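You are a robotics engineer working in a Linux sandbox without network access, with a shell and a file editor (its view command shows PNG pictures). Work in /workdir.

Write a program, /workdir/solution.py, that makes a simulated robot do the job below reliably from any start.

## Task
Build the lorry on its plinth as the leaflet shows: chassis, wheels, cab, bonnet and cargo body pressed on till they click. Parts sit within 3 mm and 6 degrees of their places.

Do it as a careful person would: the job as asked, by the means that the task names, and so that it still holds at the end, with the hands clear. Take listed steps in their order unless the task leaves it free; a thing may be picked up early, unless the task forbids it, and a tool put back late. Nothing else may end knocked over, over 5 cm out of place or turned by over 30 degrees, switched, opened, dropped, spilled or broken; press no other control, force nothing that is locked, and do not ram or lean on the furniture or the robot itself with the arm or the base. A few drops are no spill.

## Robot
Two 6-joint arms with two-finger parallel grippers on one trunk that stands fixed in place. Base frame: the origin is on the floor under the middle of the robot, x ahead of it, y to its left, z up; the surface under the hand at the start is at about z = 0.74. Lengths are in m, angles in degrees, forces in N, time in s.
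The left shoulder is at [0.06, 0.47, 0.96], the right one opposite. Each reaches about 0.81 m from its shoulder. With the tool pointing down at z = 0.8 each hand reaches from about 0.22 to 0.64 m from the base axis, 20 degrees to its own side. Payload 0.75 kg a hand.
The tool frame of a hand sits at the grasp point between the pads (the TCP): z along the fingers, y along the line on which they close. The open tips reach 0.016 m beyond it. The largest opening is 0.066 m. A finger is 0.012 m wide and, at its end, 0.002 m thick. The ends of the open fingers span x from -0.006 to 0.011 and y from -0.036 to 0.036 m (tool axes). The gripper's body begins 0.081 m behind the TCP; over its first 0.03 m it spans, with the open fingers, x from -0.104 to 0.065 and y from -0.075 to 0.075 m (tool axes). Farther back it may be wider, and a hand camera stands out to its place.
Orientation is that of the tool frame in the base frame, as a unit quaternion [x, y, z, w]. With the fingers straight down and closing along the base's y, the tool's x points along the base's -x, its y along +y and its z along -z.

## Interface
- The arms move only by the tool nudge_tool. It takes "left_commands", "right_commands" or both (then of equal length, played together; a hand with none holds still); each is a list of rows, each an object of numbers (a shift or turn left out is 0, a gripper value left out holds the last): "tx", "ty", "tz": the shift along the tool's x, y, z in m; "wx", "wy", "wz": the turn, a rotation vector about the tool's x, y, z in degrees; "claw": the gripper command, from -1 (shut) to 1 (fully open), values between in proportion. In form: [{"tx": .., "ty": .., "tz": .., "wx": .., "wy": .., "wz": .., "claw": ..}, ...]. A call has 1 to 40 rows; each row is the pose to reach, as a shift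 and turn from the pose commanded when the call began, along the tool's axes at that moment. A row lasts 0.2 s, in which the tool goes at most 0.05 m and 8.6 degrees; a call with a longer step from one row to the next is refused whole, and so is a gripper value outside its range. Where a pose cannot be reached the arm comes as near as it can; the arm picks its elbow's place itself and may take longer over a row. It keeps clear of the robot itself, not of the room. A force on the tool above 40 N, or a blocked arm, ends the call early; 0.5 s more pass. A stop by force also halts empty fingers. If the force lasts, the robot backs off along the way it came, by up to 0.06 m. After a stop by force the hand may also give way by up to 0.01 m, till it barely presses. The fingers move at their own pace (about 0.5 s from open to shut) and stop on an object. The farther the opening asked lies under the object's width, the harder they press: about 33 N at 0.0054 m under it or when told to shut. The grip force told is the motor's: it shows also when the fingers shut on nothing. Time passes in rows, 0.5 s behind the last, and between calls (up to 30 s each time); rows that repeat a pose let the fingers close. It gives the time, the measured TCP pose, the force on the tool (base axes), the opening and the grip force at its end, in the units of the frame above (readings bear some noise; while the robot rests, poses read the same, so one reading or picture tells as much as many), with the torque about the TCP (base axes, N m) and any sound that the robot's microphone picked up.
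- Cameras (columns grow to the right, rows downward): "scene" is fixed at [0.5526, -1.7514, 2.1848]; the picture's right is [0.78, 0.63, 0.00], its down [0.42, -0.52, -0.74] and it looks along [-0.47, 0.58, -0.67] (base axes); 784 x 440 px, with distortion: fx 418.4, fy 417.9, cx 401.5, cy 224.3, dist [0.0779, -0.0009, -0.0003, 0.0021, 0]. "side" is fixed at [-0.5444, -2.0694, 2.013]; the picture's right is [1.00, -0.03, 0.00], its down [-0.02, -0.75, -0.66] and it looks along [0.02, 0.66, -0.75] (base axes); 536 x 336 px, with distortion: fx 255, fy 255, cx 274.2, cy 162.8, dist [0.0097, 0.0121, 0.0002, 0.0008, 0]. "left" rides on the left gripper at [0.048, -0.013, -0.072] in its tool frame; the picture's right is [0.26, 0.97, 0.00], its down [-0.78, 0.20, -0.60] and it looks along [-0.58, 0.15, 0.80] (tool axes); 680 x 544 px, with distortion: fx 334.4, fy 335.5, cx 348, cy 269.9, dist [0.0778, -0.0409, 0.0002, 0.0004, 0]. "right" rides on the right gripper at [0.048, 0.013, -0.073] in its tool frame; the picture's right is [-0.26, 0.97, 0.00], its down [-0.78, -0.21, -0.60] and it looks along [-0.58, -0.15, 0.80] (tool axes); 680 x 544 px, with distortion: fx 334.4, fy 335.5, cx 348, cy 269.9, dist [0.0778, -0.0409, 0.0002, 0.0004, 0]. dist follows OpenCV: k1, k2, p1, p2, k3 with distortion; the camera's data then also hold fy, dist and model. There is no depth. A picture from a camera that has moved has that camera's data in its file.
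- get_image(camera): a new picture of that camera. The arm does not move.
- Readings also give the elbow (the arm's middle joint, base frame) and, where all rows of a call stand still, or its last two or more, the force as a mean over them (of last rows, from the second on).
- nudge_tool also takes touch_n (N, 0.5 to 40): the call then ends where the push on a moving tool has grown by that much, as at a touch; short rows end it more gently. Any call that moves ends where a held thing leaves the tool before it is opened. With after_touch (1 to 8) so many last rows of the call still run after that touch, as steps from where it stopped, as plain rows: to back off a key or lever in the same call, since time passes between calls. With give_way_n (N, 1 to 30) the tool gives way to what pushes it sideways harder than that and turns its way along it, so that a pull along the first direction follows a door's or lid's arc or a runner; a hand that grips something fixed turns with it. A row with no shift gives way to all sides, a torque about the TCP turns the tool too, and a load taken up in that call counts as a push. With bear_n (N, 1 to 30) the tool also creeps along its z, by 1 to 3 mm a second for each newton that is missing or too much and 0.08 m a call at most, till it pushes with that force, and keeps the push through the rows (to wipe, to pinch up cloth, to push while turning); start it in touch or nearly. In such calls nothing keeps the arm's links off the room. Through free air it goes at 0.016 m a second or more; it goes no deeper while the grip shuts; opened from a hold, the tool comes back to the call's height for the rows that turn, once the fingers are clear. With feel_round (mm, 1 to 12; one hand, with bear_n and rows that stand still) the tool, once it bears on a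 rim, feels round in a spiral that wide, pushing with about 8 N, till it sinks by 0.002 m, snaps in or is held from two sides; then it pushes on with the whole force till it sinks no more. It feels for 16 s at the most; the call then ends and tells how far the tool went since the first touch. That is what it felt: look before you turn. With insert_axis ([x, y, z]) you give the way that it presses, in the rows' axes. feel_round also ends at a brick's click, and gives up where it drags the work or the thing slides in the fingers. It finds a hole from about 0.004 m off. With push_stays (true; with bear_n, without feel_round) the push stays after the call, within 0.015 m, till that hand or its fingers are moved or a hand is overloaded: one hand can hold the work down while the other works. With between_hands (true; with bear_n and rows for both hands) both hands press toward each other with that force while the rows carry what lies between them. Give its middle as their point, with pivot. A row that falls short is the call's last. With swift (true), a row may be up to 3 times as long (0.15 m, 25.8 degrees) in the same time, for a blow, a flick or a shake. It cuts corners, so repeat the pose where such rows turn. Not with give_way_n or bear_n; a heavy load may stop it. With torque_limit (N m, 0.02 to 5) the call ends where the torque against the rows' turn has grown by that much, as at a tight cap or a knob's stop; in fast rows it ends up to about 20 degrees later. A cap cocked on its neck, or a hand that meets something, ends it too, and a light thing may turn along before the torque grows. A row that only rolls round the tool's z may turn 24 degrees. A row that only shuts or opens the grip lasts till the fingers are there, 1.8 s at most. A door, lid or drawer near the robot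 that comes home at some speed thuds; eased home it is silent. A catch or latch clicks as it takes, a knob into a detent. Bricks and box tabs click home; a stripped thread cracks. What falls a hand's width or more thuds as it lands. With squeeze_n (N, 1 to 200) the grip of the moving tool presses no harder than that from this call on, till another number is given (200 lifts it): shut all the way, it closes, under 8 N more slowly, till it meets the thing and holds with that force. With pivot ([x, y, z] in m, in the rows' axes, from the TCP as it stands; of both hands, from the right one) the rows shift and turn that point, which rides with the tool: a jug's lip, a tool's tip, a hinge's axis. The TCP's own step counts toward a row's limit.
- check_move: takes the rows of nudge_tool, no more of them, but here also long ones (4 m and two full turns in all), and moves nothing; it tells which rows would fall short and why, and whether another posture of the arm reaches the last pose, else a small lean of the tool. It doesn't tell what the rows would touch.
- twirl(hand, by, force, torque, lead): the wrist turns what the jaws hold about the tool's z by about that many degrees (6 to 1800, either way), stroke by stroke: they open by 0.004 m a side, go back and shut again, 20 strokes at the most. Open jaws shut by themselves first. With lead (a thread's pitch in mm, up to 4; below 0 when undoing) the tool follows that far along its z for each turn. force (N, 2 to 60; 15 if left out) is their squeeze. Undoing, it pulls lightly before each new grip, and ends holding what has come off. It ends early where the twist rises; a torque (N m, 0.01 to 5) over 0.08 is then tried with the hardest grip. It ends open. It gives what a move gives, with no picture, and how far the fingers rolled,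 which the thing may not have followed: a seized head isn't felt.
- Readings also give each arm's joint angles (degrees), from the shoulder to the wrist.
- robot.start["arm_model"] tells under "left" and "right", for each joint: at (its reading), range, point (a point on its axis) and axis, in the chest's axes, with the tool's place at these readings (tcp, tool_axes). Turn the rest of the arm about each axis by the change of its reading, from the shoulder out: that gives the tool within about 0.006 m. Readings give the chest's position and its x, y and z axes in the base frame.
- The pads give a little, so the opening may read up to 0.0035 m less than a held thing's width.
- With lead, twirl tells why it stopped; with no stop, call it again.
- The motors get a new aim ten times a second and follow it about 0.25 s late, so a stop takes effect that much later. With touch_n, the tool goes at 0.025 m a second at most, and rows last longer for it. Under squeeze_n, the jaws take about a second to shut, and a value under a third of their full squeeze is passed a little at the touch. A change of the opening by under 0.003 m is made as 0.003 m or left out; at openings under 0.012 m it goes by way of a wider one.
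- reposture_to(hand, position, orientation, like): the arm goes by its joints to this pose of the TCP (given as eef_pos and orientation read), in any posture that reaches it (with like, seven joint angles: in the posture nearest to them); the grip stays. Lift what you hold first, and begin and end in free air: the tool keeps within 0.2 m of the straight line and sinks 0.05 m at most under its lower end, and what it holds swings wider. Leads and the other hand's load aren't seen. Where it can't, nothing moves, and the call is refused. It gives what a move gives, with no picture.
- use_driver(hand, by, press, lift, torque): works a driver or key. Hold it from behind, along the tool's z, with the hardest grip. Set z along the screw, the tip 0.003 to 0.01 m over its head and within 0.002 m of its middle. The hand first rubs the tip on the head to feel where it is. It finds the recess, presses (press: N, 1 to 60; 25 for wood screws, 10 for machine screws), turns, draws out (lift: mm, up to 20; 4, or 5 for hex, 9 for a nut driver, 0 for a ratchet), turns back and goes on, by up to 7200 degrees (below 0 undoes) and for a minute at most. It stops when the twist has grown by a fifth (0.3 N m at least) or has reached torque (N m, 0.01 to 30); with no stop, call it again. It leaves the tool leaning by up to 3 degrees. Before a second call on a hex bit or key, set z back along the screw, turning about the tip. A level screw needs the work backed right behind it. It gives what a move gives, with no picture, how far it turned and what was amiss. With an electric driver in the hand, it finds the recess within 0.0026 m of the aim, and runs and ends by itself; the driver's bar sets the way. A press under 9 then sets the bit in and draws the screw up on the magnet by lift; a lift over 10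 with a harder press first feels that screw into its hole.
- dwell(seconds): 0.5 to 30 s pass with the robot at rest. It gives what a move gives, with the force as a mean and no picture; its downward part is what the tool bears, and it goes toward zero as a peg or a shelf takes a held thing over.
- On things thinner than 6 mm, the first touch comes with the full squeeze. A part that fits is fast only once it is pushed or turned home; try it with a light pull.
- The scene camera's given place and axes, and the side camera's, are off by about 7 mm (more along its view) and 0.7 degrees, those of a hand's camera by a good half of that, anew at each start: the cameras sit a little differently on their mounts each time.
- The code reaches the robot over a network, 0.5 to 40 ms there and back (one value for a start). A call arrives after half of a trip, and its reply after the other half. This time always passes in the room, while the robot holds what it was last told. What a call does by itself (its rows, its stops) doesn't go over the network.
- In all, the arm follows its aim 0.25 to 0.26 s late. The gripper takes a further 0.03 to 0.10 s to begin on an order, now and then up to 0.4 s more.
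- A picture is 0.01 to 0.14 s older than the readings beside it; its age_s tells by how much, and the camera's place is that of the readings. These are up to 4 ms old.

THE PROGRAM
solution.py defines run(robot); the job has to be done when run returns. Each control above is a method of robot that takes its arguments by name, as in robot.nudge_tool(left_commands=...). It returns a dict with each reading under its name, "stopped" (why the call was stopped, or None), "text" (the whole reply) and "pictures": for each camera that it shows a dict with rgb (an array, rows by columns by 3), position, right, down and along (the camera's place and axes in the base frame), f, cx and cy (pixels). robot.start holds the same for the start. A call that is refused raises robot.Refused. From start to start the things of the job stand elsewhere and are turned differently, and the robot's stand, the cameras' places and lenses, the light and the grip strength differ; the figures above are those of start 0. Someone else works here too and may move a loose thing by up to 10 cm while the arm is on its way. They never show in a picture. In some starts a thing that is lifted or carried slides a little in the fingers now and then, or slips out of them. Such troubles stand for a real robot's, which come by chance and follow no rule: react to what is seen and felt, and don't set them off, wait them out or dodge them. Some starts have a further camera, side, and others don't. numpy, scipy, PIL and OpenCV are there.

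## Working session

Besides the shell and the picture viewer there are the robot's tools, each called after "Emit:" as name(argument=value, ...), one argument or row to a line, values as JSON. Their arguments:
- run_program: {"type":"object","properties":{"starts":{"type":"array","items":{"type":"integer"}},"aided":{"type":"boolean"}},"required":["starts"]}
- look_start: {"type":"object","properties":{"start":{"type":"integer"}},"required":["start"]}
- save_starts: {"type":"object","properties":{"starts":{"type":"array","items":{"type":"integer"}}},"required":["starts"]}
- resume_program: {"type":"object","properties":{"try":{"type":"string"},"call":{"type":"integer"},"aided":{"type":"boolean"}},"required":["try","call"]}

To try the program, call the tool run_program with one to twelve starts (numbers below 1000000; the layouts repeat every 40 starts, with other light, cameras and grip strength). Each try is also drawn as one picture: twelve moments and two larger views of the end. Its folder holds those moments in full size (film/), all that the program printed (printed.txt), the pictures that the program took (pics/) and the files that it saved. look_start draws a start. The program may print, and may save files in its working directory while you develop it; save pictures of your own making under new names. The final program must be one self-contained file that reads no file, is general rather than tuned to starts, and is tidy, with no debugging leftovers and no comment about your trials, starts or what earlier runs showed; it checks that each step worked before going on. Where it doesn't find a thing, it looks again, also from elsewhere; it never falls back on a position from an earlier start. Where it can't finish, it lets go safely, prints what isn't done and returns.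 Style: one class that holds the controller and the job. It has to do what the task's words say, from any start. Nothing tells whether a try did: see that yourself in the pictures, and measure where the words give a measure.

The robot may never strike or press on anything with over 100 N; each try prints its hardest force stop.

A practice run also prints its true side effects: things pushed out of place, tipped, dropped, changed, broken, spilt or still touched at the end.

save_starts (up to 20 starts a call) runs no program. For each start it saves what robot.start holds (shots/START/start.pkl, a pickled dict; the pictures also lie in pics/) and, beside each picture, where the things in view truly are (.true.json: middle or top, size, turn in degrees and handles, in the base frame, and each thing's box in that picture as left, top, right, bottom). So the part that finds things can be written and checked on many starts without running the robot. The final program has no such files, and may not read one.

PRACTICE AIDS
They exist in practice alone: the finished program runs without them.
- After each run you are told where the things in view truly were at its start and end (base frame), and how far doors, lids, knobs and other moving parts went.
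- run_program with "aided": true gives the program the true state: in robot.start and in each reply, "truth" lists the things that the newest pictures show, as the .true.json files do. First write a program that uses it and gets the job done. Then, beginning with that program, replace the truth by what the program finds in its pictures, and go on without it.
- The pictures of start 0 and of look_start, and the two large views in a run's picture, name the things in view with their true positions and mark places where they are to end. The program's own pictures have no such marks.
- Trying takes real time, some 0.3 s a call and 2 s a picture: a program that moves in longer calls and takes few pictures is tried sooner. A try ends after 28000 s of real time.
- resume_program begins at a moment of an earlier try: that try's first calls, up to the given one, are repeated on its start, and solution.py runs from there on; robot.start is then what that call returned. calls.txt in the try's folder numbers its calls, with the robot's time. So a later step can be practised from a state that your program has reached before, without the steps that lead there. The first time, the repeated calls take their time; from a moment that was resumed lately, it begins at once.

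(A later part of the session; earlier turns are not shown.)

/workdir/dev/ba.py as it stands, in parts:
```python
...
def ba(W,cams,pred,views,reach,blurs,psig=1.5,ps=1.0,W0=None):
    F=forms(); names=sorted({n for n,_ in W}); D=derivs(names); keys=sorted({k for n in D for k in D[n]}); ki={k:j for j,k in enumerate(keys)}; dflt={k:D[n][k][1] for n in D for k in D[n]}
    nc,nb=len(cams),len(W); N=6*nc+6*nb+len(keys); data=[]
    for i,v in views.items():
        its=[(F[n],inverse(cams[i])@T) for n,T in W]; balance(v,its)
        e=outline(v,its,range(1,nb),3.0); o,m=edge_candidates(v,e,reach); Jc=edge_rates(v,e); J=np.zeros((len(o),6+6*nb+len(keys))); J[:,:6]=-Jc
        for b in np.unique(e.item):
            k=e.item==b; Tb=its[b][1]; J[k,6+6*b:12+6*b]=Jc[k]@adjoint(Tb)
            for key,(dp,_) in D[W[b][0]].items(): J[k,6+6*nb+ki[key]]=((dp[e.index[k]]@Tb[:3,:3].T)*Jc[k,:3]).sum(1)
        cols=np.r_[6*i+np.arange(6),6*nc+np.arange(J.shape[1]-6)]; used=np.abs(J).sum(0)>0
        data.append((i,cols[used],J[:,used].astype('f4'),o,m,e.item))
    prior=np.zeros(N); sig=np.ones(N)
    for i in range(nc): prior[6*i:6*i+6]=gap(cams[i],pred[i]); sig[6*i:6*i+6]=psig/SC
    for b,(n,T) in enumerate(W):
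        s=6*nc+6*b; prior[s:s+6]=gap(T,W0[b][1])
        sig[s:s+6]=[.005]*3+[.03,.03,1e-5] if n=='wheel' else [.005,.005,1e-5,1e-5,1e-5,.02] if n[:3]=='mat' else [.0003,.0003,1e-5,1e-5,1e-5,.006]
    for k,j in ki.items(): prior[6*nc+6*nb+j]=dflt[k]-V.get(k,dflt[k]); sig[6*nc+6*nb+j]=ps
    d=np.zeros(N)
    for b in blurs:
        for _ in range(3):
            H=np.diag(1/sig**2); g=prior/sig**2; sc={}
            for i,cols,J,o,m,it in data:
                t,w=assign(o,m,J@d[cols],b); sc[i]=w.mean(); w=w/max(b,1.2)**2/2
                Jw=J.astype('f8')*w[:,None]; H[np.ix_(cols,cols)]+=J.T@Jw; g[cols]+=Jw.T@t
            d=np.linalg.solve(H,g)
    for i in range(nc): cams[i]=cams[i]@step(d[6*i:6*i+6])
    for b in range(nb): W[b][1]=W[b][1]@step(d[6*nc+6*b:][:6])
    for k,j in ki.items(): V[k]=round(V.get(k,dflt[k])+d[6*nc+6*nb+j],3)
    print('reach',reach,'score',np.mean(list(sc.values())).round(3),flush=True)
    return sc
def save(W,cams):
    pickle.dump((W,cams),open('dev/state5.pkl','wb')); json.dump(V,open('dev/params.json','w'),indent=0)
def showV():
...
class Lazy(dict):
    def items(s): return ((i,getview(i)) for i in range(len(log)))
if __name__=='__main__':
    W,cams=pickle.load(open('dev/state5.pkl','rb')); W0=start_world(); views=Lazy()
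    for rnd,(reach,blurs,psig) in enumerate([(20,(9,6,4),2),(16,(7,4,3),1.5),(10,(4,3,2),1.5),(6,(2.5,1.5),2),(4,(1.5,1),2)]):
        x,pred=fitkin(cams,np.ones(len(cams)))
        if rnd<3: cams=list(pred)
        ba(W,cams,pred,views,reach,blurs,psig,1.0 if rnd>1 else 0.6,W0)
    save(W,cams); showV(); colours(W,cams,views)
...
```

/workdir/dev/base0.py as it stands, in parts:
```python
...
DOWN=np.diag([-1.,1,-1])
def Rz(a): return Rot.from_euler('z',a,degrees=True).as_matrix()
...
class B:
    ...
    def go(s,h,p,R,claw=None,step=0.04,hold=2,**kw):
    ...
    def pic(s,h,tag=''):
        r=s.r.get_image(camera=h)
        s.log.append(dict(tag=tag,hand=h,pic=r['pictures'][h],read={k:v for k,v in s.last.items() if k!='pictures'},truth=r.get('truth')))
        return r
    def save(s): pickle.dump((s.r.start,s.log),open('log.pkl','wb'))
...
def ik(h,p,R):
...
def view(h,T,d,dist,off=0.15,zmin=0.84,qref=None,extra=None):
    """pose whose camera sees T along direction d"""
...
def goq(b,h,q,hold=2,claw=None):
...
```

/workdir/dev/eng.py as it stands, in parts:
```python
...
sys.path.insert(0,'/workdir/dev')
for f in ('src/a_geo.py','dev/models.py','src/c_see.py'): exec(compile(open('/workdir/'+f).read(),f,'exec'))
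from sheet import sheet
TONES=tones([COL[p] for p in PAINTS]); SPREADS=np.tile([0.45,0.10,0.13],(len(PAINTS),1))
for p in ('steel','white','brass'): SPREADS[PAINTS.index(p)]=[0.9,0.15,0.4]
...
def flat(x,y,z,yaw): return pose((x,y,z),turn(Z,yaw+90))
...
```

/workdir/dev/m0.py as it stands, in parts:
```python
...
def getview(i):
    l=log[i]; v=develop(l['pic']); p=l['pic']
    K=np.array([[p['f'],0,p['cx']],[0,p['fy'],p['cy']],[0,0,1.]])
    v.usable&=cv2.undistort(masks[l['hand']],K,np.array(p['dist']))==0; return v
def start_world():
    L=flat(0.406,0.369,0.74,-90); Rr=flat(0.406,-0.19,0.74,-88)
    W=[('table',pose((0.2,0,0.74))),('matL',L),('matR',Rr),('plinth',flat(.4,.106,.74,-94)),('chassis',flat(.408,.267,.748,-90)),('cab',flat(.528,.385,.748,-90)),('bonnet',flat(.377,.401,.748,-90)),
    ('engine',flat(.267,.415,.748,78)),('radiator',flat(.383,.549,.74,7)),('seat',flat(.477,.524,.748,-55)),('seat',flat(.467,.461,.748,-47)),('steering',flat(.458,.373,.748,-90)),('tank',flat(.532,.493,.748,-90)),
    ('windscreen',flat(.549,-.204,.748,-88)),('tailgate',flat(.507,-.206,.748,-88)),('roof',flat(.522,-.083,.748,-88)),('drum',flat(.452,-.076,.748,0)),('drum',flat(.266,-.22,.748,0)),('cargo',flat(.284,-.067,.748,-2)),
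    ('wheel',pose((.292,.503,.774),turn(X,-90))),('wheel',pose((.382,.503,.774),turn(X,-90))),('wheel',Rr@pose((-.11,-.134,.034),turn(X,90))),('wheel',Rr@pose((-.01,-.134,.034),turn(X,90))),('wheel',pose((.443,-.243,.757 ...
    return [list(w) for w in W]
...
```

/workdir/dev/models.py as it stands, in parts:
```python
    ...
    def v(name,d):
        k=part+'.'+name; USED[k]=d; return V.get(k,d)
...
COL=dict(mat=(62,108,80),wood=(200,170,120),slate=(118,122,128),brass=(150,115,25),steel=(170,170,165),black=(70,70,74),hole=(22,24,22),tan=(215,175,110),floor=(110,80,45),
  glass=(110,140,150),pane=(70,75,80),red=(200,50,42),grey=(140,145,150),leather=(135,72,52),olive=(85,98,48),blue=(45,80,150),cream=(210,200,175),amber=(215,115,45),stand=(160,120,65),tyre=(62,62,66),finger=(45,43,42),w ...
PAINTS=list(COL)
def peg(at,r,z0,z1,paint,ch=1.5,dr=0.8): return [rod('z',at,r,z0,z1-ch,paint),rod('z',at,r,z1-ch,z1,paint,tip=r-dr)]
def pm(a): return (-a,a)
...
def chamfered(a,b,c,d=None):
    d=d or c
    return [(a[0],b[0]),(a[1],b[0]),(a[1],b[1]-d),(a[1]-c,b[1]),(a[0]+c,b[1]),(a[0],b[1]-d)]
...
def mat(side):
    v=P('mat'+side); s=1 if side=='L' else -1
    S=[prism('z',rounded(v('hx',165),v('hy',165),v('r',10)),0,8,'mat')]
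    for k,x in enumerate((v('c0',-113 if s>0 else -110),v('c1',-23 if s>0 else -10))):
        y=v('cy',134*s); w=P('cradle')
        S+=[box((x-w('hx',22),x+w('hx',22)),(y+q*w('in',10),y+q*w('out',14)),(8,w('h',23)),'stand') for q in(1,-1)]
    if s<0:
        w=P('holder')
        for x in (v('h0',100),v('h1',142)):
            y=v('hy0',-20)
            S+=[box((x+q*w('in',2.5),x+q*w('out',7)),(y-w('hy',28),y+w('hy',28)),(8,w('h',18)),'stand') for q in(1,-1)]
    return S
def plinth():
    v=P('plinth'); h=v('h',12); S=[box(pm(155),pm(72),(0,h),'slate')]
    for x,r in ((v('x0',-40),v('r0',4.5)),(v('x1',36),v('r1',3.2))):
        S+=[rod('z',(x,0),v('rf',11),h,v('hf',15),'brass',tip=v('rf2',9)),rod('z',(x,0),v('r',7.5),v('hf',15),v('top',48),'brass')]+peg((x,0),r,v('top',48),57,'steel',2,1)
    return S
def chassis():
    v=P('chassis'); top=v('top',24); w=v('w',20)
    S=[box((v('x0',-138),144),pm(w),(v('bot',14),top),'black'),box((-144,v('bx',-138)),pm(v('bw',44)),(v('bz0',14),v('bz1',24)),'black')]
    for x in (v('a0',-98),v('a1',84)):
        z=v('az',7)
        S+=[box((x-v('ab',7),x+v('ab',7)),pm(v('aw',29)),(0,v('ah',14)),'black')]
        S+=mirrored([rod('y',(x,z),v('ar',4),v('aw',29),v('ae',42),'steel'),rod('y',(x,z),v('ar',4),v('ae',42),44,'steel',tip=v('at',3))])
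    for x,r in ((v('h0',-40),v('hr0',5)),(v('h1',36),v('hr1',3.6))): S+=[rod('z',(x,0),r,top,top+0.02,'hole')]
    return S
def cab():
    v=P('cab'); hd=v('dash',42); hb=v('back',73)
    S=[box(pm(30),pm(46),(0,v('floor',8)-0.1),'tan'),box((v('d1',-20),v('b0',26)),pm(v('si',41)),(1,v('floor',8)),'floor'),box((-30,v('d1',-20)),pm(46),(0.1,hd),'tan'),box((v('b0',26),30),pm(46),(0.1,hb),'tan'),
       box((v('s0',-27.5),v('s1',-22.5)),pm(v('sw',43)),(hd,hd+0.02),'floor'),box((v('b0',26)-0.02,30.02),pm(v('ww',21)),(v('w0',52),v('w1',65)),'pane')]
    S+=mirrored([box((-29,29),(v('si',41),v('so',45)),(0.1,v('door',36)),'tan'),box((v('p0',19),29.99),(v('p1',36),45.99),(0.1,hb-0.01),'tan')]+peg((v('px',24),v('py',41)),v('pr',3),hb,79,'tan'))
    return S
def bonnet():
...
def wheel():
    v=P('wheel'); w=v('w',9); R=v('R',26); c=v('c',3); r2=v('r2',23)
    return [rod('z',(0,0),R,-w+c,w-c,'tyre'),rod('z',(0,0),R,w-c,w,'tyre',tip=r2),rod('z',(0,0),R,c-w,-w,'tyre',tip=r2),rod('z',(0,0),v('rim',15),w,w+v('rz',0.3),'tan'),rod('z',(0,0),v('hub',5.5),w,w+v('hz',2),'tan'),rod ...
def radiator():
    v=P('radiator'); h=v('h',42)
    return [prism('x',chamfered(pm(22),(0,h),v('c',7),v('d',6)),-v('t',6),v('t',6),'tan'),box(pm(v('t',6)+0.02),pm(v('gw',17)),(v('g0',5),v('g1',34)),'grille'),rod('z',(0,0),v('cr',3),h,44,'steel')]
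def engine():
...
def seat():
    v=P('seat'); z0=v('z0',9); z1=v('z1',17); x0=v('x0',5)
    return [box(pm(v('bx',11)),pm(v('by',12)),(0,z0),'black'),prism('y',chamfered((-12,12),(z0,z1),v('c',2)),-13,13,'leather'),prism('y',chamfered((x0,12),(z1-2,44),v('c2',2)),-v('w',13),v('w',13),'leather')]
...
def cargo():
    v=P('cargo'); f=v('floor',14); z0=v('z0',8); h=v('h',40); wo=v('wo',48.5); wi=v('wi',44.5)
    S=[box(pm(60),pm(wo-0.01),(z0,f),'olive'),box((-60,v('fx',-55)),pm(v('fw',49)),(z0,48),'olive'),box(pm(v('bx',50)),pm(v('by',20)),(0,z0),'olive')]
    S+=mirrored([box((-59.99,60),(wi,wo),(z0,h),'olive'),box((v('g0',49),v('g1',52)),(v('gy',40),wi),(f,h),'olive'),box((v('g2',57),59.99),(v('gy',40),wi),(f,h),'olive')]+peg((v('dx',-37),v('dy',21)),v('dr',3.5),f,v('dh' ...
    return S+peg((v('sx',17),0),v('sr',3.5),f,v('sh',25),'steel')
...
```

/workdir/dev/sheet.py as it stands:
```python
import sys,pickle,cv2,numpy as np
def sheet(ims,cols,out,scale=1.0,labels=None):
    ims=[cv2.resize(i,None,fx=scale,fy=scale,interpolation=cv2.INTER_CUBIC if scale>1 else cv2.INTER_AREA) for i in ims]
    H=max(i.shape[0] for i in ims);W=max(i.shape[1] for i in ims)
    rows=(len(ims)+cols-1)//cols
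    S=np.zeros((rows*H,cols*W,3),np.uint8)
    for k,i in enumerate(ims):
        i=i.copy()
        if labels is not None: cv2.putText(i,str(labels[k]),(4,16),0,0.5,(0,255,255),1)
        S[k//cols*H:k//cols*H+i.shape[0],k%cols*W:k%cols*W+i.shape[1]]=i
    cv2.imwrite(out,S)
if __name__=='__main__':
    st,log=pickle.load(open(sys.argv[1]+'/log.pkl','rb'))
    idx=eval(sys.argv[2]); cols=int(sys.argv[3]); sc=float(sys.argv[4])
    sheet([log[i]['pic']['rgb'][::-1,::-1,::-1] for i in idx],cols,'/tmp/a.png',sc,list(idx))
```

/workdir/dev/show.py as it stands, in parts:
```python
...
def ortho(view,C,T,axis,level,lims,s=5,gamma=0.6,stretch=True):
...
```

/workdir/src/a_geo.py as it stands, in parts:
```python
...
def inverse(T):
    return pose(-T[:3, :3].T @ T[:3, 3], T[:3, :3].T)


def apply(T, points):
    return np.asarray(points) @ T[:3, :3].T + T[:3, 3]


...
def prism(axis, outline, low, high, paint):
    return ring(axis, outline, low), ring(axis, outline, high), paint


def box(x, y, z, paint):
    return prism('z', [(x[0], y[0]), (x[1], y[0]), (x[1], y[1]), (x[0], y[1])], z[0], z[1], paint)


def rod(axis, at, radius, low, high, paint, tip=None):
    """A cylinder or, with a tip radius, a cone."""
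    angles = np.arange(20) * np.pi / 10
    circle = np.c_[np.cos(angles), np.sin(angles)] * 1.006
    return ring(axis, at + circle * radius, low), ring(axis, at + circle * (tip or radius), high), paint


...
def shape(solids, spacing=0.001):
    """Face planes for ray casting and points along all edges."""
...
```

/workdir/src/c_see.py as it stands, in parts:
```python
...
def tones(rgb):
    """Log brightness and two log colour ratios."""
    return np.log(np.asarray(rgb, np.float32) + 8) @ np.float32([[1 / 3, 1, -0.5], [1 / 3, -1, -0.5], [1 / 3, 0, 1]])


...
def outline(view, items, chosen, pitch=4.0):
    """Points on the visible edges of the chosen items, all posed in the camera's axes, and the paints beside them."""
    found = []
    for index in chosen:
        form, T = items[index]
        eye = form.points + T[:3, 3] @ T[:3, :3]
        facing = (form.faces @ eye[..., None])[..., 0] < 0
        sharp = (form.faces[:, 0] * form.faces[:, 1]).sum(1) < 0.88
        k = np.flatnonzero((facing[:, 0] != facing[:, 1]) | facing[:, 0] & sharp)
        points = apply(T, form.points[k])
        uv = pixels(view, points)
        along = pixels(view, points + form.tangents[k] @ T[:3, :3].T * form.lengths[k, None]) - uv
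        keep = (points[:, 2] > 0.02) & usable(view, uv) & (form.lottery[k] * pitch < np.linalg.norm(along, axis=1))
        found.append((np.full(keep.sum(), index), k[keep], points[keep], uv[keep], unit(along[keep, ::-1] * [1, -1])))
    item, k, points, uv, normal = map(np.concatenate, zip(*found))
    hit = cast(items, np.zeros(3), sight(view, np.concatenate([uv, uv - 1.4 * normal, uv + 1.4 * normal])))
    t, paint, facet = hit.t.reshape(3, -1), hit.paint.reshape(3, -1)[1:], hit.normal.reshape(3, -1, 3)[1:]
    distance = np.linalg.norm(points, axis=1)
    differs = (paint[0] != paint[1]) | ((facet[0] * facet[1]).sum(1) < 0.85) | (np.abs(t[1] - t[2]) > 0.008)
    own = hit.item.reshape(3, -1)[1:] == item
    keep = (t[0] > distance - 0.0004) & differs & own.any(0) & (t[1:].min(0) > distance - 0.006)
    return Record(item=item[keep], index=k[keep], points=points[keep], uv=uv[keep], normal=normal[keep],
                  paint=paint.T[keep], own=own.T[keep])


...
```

View /tmp/a.png

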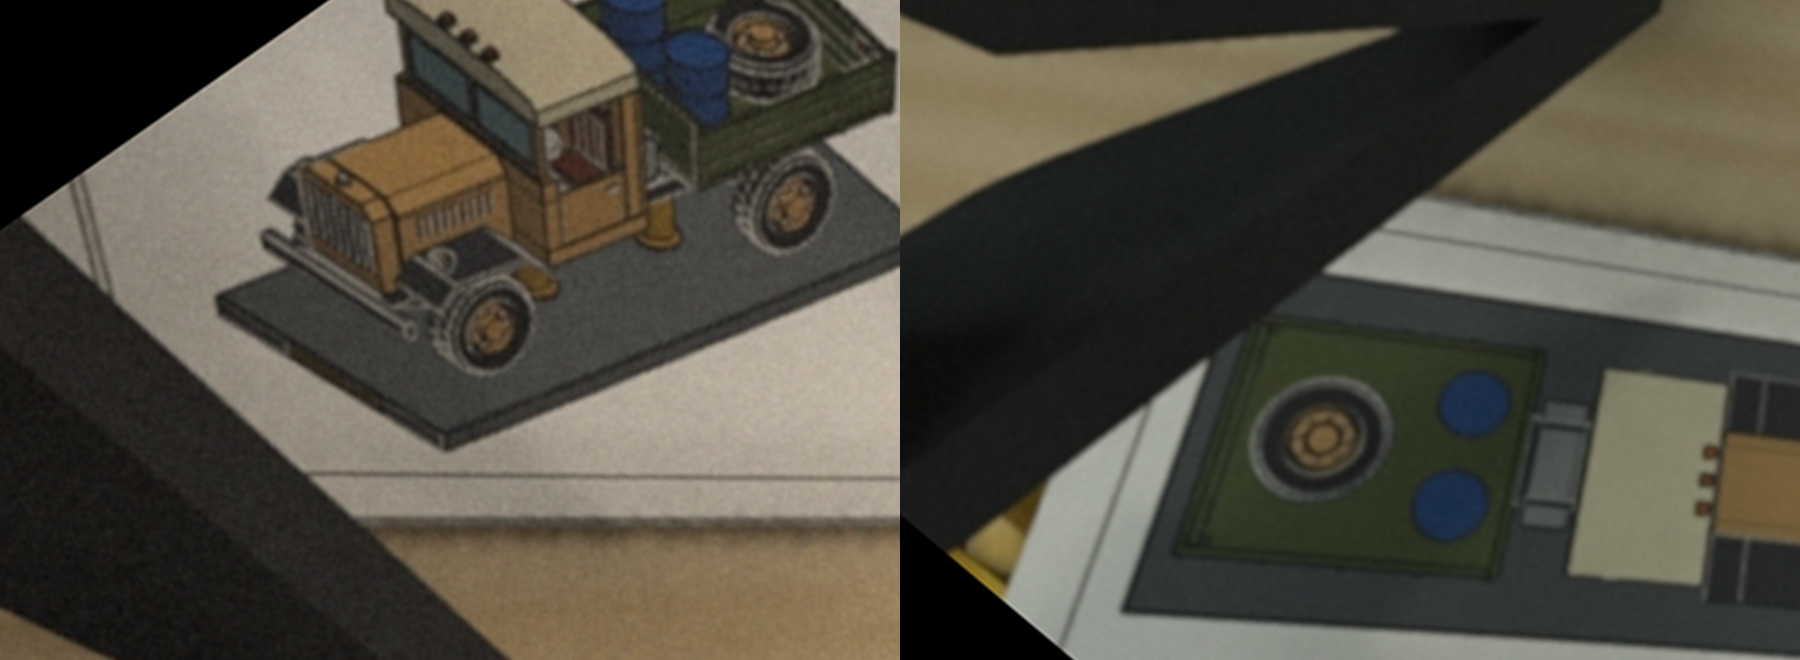

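```bash
cd /workdir && cat > /tmp/o.py <<'E'
import sys; sys.path.insert(0,'/workdir/dev')
from show import *
W,cams=pickle.load(open('dev/state5.pkl','rb'))
T=W[4][1]
for i in range(20):
    d=apply(inverse(T),cams[i][:3,3])*1000; print(i,d.round(),end=' ')
ims=[]
for i,l in ((0,(-150,0)),(7,(-75,75)),(14,(0,150))):
    for j in (0,1):
        ims.append(ortho(getview(i+j),cams[i+j],T,'z',24,(l,(-48,48)),s=5))
sheet(ims,2,'/tmp/a.png',1,[0,1,7,8,14,15])
E
python3 /tmp/o.py
```

```text
0 [-107.   -4.  191.] 1 [-187.   -3.  197.] 2 [-156. -108.  177.] 3 [-59. -73. 173.] 4 [ 51.  -4. 163.] 5 [-21. 124. 159.] 6 [-157.  105.  178.] 7 [ -9.  -4. 191.] 8 [-74.  -4. 172.] 9 [-37. -71. 173.] 10 [ 41. -72. 177.] 11 [ 83.  -7. 178.] 12 [ 44.  60. 179.] 13 [-32.  63. 175.] 14 [ 79.  -8. 198.] 15 [ 17.  -7. 174.] 16 [ 55. -74. 173.] 17 [132. -74. 174.] 18 [186.  -6. 207.] 19 [ 73.  68. 180.] 
```

View /tmp/a.png

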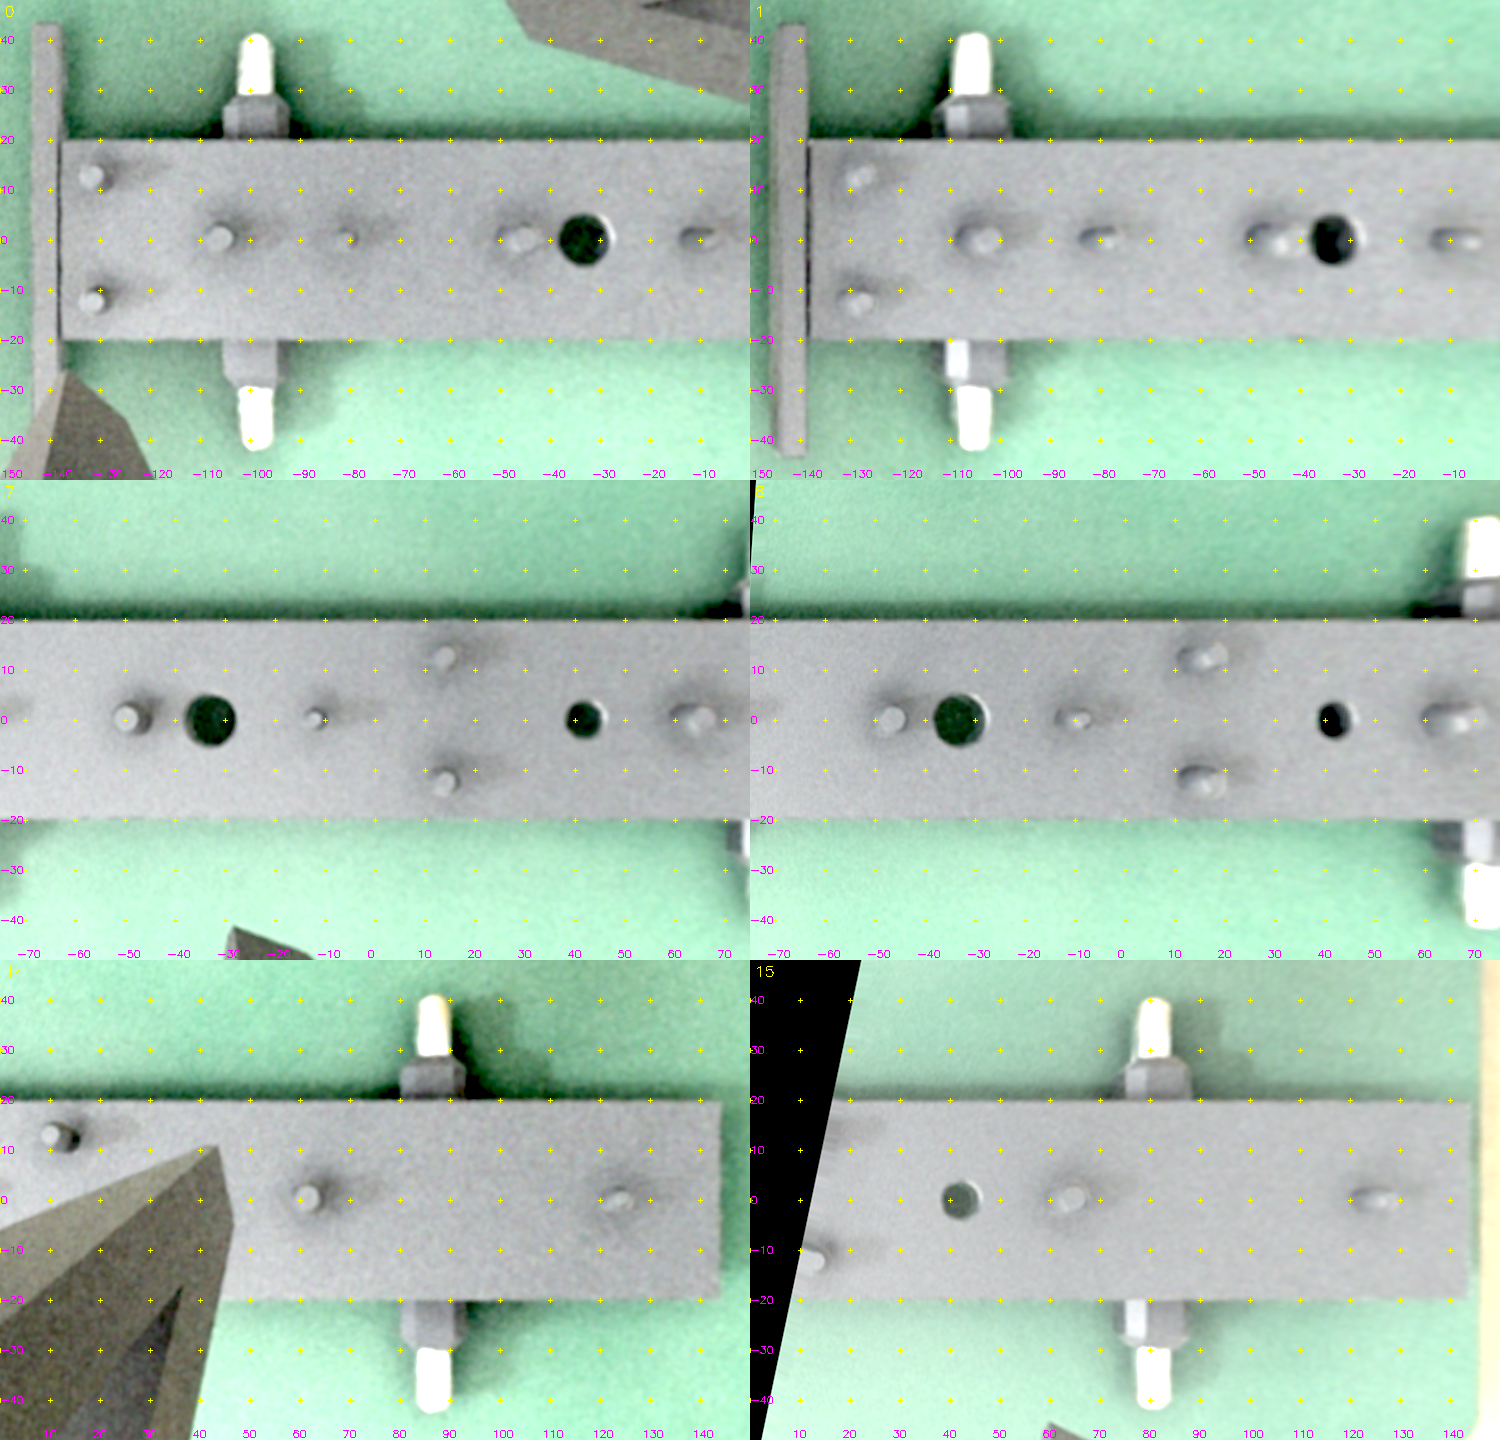

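```bash
cd /workdir
cat > /tmp/o.py <<'E'
import sys; sys.path.insert(0,'/workdir/dev')
from show import *
W,cams=pickle.load(open('dev/state5.pkl','rb'))
T=W[5][1]
for i in range(27,34):
    d=apply(inverse(T),cams[i][:3,3])*1000; print(i,d.round(),end=' ')
ims=[ortho(getview(i),cams[i],T,'z',9,((-36,36),(-50,50)),s=5,gamma=0.5) for i in (27,28,29,33)]
T=W[18][1]
for i in range(85,91):
    d=apply(inverse(T),cams[i][:3,3])*1000; print(i,d.round(),end=' ')
ims2=[ortho(getview(i),cams[i],T,'z',h,((-68,68),(-56,56)),s=5,gamma=0.6) for i,h in ((85,16),(85,40))]
a=np.hstack(ims); b=np.hstack(ims2); w=max(a.shape[1],b.shape[1])
cv2.imwrite('/tmp/a.png',np.vstack([np.pad(x,((0,0),(0,w-x.shape[1]),(0,0))) for x in (a,b)]))
E
python3 /tmp/o.py
```

```text
27 [-14.  -8. 248.] 28 [-144.   -6.  179.] 29 [ -71. -133.  180.] 30 [  38. -149.  185.] 31 [ 90. -33. 228.] 32 [ 36. 132. 174.] 33 [-72. 122. 181.] 85 [ -2.  17. 207.] 86 [-123.   30.  191.] 87 [-123.  -84.  171.] 88 [  14. -149.  174.] 89 [ 76. -31. 190.] 90 [ 69.  49. 189.] 
```

View /tmp/a.png

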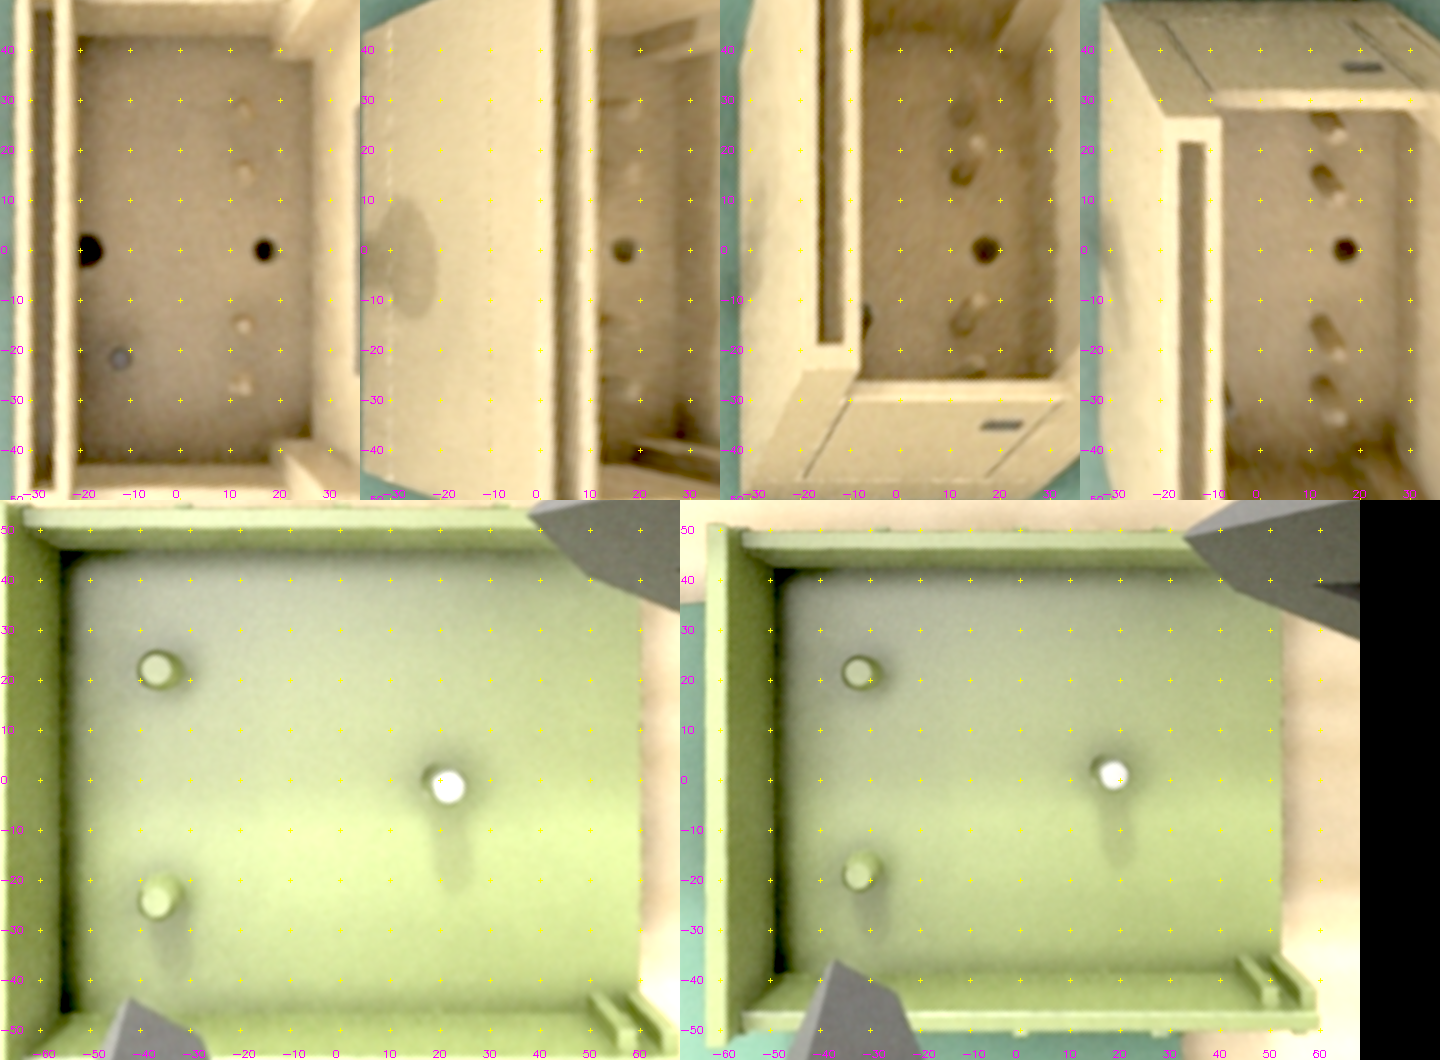

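```bash
cd /workdir && python3 - <<'E'
import re,json
s=open('dev/models.py').read()
s=s.replace("""    for x,r in ((v('h0',-40),v('hr0',5)),(v('h1',36),v('hr1',3.6))): S+=[rod('z',(x,0),r,top,top+0.02,'hole')]
""","""    for x,r in ((v('h0',-33),v('hr0',5)),(v('h1',42),v('hr1',3.6))): S+=[rod('z',(x,0),r,top,top+0.02,'hole')]
    for at,r in (((v('p0',-130.5),v('py',12)),v('rm',2.7)),((v('p0',-130.5),-v('py',12)),v('rm',2.7)),((v('p1',-106),0),v('rb',3)),((v('p2',-82),0),v('rs',2)),((v('p3',-47.6),0),v('rb',3)),((v('p4',-12),0),v('rs',2)),((v('p5',13),v('ty',12)),v('rm',2.7)),((v('p5',13),-v('ty',12)),v('rm',2.7)),((v('p6',62),0),v('rc',3.3)),((v('p7',122),0),v('rd',2.4))): S+=peg(at,r,top,32,'black')
""")
s=s.replace("""S+=[box((x-v('ab',7),x+v('ab',7)),pm(v('aw',29)),(0,v('ah',14)),'black')]""","""b=v('ab',7); c=v('ac',4); S+=[prism('y',[(x+a,z+e) for a,e in ((-b,c-b),(c-b,-b),(b-c,-b),(b,c-b),(b,b-c),(b-c,b),(c-b,b),(-b,b-c))],-v('aw',31),v('aw',31),'black')]""")
s=s.replace("(v('a0',-98),v('a1',84))","(v('a0',-98),v('a1',87))").replace("v('az',7)","v('az',7.5)").replace("v('aw',29)","v('aw',31)").replace("v('ar',4)","v('ar',3.7)")
s=s.replace("""v('pr',3),hb,79,'tan'))
""","""v('pr',3),hb,79,'tan')+peg((v('kx',12),v('k0',14.5)),v('kr',2.3),v('floor',8),v('kh',16),'floor')+peg((v('kx',12),v('k1',27.5)),v('kr',2.3),v('floor',8),v('kh',16),'floor'))
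    S+=peg((v('tx',-12),v('ty',-21)),v('tr',2.5),v('floor',8),v('th',17),'black')+[rod('z',(x,0),r,v('floor',8),v('floor',8)+0.02,'hole') for x,r in ((v('h0',-18),v('hr0',3.3)),(v('h1',17),v('hr1',2.3)))]
""")
s=s.replace("v('g0',49),v('g1',52)),(v('gy',40),wi)","v('g0',48),v('g1',51)),(v('gy',42),wi)").replace("box((v('g2',57),59.99),(v('gy',40),wi)","box((v('g2',55.5),v('g3',58.5)),(v('gy',42),wi)")
s=s.replace("v('c',3); r2=v('r2',23)","3; r2=v('r2',23.5)").replace("R=v('R',26); c=3","R=v('R',26); c=2.5")
s=s.replace("(v('c0',-113 if s>0 else -110),v('c1',-23 if s>0 else -10))","(v('c0',-118),v('c1',-28 if s>0 else -24))").replace("v('cy',134*s)","v('cy',128.3*s)").replace("w('hx',22)","w('hx',21)")
s=s.replace("h=v('h',42)\n    return [prism('x',chamfered(pm(22)","h=v('h',44)\n    return [prism('x',chamfered(pm(22)").replace("v('cr',3),h,44,'steel')","v('cr',3),h,v('ch',46.5),'steel')")
s=s.replace("z0=v('z0',9); z1=v('z1',17)","z0=v('z0',10); z1=v('z1',17)")
s=s.replace("v('x0',-40),v('r0',4.5)),(v('x1',36)","v('x0',-35),v('r0',4.5)),(v('x1',40)")
open('dev/models.py','w').write(s)
V=json.load(open('dev/params.json'))
for k in 'chassis.ab chassis.az chassis.ar chassis.ah cargo.g0 cargo.g1 cargo.g2 wheel.c wheel.r2 wheel.R matL.c0 matL.c1 matR.c0 matR.c1 cradle.hx seat.z1 seat.c cargo.z0'.split(): V.pop(k,None)
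json.dump(V,open('dev/params.json','w'),indent=0)
s=open('dev/eng.py').read()
s=s.replace("TONES=tones([COL[p] for p in PAINTS]);","""MEAS=dict(mat=(4.49,-.51,-.02),wood=(5.07,-.11,-.30),slate=(4.81,-.23,.03),brass=(4.16,.01,-1.02),steel=(5.3,-.2,-.05),black=(4.4,-.22,.01),hole=(3.55,-.24,-.02),tan=(5.03,-.03,-.48),floor=(4.32,.02,-.55),glass=(4.92,-.37,.12),pane=(4.28,-.25,0),red=(4.7,.65,-.53),grey=(4.9,-.26,.02),leather=(4.41,.18,-.44),olive=(4.34,-.28,-.39),blue=(4.41,-.64,.65),cream=(5.31,-.19,-.13),amber=(4.75,.21,-.74),stand=(4.44,-.04,-.5),tyre=(3.99,-.2,-.02),white=(5.5,-.19,-.04),grille=(4.02,-.2,-.25),finger=(3.6,-.2,-.02))
TONES=np.array([MEAS[p] for p in PAINTS]);""")
open('dev/eng.py','w').write(s)
s=open('src/c_see.py').read()
s=s.replace("(t[1:].min(0) > distance - 0.006)","~((t[1:] < distance - 0.004) & (~own | (t[1:] < distance - 0.03))).any(0)")
open('src/c_see.py','w').write(s)
s=open('dev/m0.py').read()
s=s.replace("L=flat(0.406,0.369,0.74,-90); Rr=flat(0.406,-0.19,0.74,-88)","L=flat(0.410,0.3751,0.74,-90); Rr=flat(0.4081,-0.1924,0.74,-87.6)").replace("(-.11,-.134,.034)","(-.118,-.1283,.034)").replace("(-.01,-.134,.034)","(-.024,-.1283,.034)")
open('dev/m0.py','w').write(s)
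s=open('dev/ba.py').read()
s=s.replace("[.005]*3+[.03,.03,1e-5] if n=='wheel'","([.005,1e-5,.003,.01,.01,1e-5] if b<23 else [.005,.005,1e-5,1e-5,1e-5,1e-5]) if n=='wheel'")
s=s.replace("views=Lazy()\n","views=Lazy()\n    for b in range(19,23): W[b][1]=W0[b][1].copy()\n")
s=s.replace("[(20,(9,6,4),2),(16,(7,4,3),1.5),(10,(4,3,2),1.5),(6,(2.5,1.5),2),(4,(1.5,1),2)]","[(10,(4,3,2),1.5),(6,(2.5,1.5),2),(4,(1.5,1),2)]").replace("if rnd<3: cams=list(pred)","").replace("1.0 if rnd>1 else 0.6","0.7")
open('dev/ba.py','w').write(s)
E
grep -n "def wheel" -A2 dev/models.py | head -3; (python3 dev/ba.py > /tmp/ba.txt 2>&1 &) 
python3 - <<'E'
import pickle,sys,numpy as np
sys.path.insert(0,'/workdir/dev'); import base0
np.set_printoptions(linewidth=200,suppress=True,precision=2)
ql=pickle.load(open('/workdir/runs/007_start5/qlog.pkl','rb'))
for h in ('left','right'):
    L=[x for x in ql if x[0]==h]; q=np.array([x[1] for x in L]); m=np.array([base0.ik(h,x[3],base0.Rot.from_quat(x[4]).as_matrix()) for x in L]); mr=np.array([x[2] for x in L])
    print(h,len(L),'ik-read',np.abs(m-mr).max(0))
    d=np.diff(q,axis=0); e=(m-q)[1:]; q=q[1:]
    a2=np.radians(q[:,1]+11.31); a3=np.radians(q[:,1]+q[:,2])
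    R=np.array([base0.fk(h,x)[1] for x in q]); rad=np.array([base0.Rz(base0.SG[h]*x[0])[:,0] for x in q]); tz=(R[:,:,2]*rad).sum(1)
    for j in range(6):
        for sg in (1,-1):
            k=d[:,j]*sg>3
            A=np.c_[np.ones(k.sum()),np.sin(a2[k]),np.sin(a3[k]),tz[k]]
            c=np.linalg.lstsq(A,e[k,j],rcond=None)[0]
            print(j+1,sg,k.sum(),'mean %.2f sd %.2f'%(e[k,j].mean(),e[k,j].std()),c,'res %.2f'%(A@c-e[k,j]).std())
E
```

```text
62:def wheel():
63-    v=P('wheel'); w=v('w',9); R=v('R',26); c=2.5; r2=v('r2',23.5)
64-    return [rod('z',(0,0),R,-w+c,w-c,'tyre'),rod('z',(0,0),R,w-c,w,'tyre',tip=r2),rod('z',(0,0),R,c-w,-w,'tyre',tip=r2),rod('z',(0,0),v('rim',15),w,w+v('rz',0.3),'tan'),rod('z',(0,0),v('hub',5.5),w,w+v('hz',2),'tan'),rod('z',(0,0),v('hr',4.5),-w-0.02,-w,'hole')]
left 242 ik-read [0.13 0.18 0.27 0.22 0.22 0.28]
1 1 30 mean -0.27 sd 0.14 [-0.22  0.41 -0.23  0.04] res 0.12
1 -1 32 mean 0.11 sd 0.12 [-0.51  0.2   0.59  0.12] res 0.10
2 1 110 mean -0.45 sd 0.25 [-0.76  0.77 -0.09  0.07] res 0.21
2 -1 109 mean 1.45 sd 0.40 [0.67 1.62 0.23 0.33] res 0.23
3 1 117 mean -0.53 sd 0.32 [-0.25 -0.24 -0.2   0.03] res 0.31
3 -1 113 mean 0.59 sd 0.36 [-0.73 -0.77  1.82  0.05] res 0.34
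4 1 37 mean 0.09 sd 0.44 [ 2.34  0.02 -2.53  0.68] res 0.36
4 -1 38 mean 0.39 sd 0.33 [ 0.93 -0.02 -0.55  0.71] res 0.27
5 1 110 mean -0.46 sd 0.30 [-0.03  0.59 -0.74  0.12] res 0.28
5 -1 109 mean 0.40 sd 0.25 [ 0.42  0.29 -0.18  0.17] res 0.24
6 1 79 mean -0.51 sd 0.33 [ 0.16  0.93 -1.18 -0.09] res 0.27
6 -1 38 mean -0.02 sd 0.39 [-1.96  0.01  2.17 -0.52] res 0.30
right 132 ik-read [0.09 0.29 0.66 0.21 0.44 0.3 ]
1 1 19 mean -0.30 sd 0.17 [ 0.34  0.82 -1.29 -0.23] res 0.08
1 -1 16 mean -0.02 sd 0.17 [ 1.44  0.6  -1.89 -0.21] res 0.13
2 1 52 mean -0.79 sd 0.32 [-0.63  0.49 -0.53  0.16] res 0.30
2 -1 50 mean 1.37 sd 0.41 [0.51 1.17 0.24 0.2 ] res 0.29
3 1 60 mean -0.46 sd 0.50 [ 0.61 -0.36 -0.91 -0.05] res 0.48
3 -1 65 mean 0.36 sd 0.82 [-2.73 -1.96  4.55 -0.27] res 0.73
4 1 21 mean 0.52 sd 0.76 [ 5.31 -0.07 -5.26  1.51] res 0.53
4 -1 24 mean 0.82 sd 0.55 [ 9.58  0.72 -9.59  1.35] res 0.36
5 1 63 mean -0.22 sd 0.47 [ 1.11  1.09 -2.09  0.71] res 0.38
5 -1 58 mean 0.38 sd 0.36 [ 0.15  0.43 -0.07  0.54] res 0.33
6 1 29 mean -0.66 sd 0.62 [-9.09  0.29  8.7  -0.95] res 0.38
6 -1 49 mean -0.19 sd 0.52 [-4.29  0.39  4.1  -0.78] res 0.36
```

```bash
cd /workdir && cat > dev/testA.py <<'E'
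def run(robot):
    b=B(robot); b.jl=[]
    np.set_printoptions(linewidth=200,suppress=True)
    def rep(h,p,R):
        b.last=robot.reposture_to(hand=h,position=list(map(float,p)),orientation=list(map(float,Rot.from_matrix(R).as_quat()))); b.cmd[h]=(np.array(p,float),R); print(b.last['text'])
    def rec(h,q,tag):
        b.jl.append((tag,h,np.array(q),{k:v for k,v in b.last.items() if k!='pictures'}))
    t0=time.time()
    rep('right',[0.33,-0.3,1.0],DOWN); rep('left',[0.40,0.25,0.95],DOWN)
    h='left'; q0=ik(h,*b.cmd[h]); rec(h,q0,'start')
    for d in [0.5,1,1.5,2,2.5,2,1.5,1,0.5,0,-0.5,-1,-1.5,-1.4,-1.2,-1,-0.8,-0.6,-0.4,-0.2,0,0.2,0.4,0.5,0.6]:
        goq(b,h,q0+d,hold=1); rec(h,q0+d,'steps')
    for k in range(2):
        b.last=robot.dwell(seconds=2); rec(h,q0+0.6,'dwell')
    print('real',time.time()-t0,b.last['time'])
    for x in (0.3,0.25,0.2,0.15):
        for y in (0.25,0.0):
            p0,R0=b.cmd[h]; rows=[]
            for z in (0.95,0.9,0.85,0.8,0.77):
                d=R0.T@(np.array([x,y,z])-p0); rows.append(dict(tx=float(d[0]),ty=float(d[1]),tz=float(d[2])))
            print(x,y,robot.check_move(left_commands=rows)['text'])
    # platform
    for T,d in (((0.15,0.2,0.8),(-0.5,0,-1)),((0.15,0.35,0.8),(-0.5,0.4,-1))):
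        v=view(h,T,d,0.4)
        if v: goq(b,h,v[3]); b.pic(h,'plat')
    # the other gripper
    v=view(h,(0.36,-0.02,1.04),(0,-1,-0.25),0.27,off=-0.1); print(v)
    goq(b,h,v[3])
    for a in (0,45,90,135,180,-90,-45):
        q=ik('right',[0.36,-0.02,0.98],DOWN); q[5]+=a-90 if a>=0 else a-90+0
        if abs(q[5])>170: q[5]-=np.sign(q[5])*360
        if abs(q[5])>170: continue
        goq(b,'right',q); b.pic(h,'grip')
    for a in (0,90):
        q=ik('right',[0.36,-0.02,0.98],DOWN); q[5]+=a-90; goq(b,'right',q,claw=-1,hold=4); b.pic(h,'shut')
    b.pic('right','own')
    for c in (-0.5,0,0.5,1):
        goq(b,'right',q,claw=c,hold=4); b.pic('right','own'); print(b.last['right_gripper_width'])
    goq(b,'right',ik('right',[0.33,-0.3,1.0],DOWN))
    # front post, pull
    xk=np.array([1.35,-0.1,0.33,-3.26,-0.22,0.78])
    R=DOWN@Rz(0)
    def true(p,R,**k):
        q=ik(h,p,R)-xk; goq(b,h,q,**k); rec(h,q,'true'); print(b.last['left_force'],b.last['left_gripper_width'],b.last['left_grip_force']); return q
    P=np.array([0.365,0.1085,0.775])
    true(P+[0,0,0.12],R); true(P+[0,0,0.05],R); b.pic(h,'post'); true(P+[0,0,0.01],R); b.pic(h,'post')
    true(P+[0,0,0.01],R,claw=-1,hold=6); b.pic(h,'post')
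    for dx in (0.01,0.02,0.03,0.045):
        true(P+[-dx,0,0.01],R); print(b.last['text'])
        if b.last['stopped']: break
    b.pic(h,'post')
    b.last=robot.nudge_tool(left_commands=[dict(claw=1)]*4); b.go(h,b.cmd[h][0]+[0,0,0.1],b.cmd[h][1]); b.pic(h,'post')
    print('real',time.time()-t0,b.last['time'])
    b.save(); pickle.dump(b.jl,open('jl.pkl','wb'))
E
cat dev/base0.py dev/testA.py > solution.py; python3 -c "
import sys; sys.path.insert(0,'dev')
from base0 import *
print(view('left',(0.36,-0.02,1.04),(0,-1,-0.25),0.27,off=-0.1))
print(view('left',(0.15,0.2,0.8),(-0.5,0,-1),0.4),view('left',(0.15,0.35,0.8),(-0.5,0.4,-1),0.4)); print(ik('right',[0.36,-0.02,0.98],DOWN))
"; cat /tmp/ba.txt
```

```text
(np.float64(84.09899884937424), array([0.36267191, 0.15599726, 1.08831611]), array([[-0.2439553 ,  0.92740789, -0.28354969],
       [ 0.6846541 , -0.04237167, -0.72763549],
       [-0.68682936, -0.37164399, -0.62461682]]), array([ 25.15059066,   7.59842132,  89.36653912,  51.77758113,
        82.64993385, -64.64283543]))
(np.float64(71.16539162091678), array([0.29871397, 0.21389442, 1.07662645]), array([[ 0.83754161,  0.54483689,  0.040949  ],
       [ 0.4208163 , -0.69106078,  0.58766371],
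       [ 0.34847911, -0.4749608 , -0.8080684 ]]), array([ 58.31315024,  15.69866097,  73.26534125, -23.25794113,
       119.54350302, -95.81490098])) (np.float64(80.0618859421126), array([0.27074151, 0.2320909 , 1.06523579]), array([[-0.33039433, -0.52443435, -0.78473448],
       [-0.57060458,  0.77326662, -0.27653055],
       [ 0.7518311 ,  0.35640896, -0.55472755]]), array([ 26.43510509,  11.33395685,  91.4419975 ,  41.73659767,
       116.26695257,  76.65057654]))
[56.30993247 41.18476163 42.41664927  0.         96.3985891  56.30993247]
```

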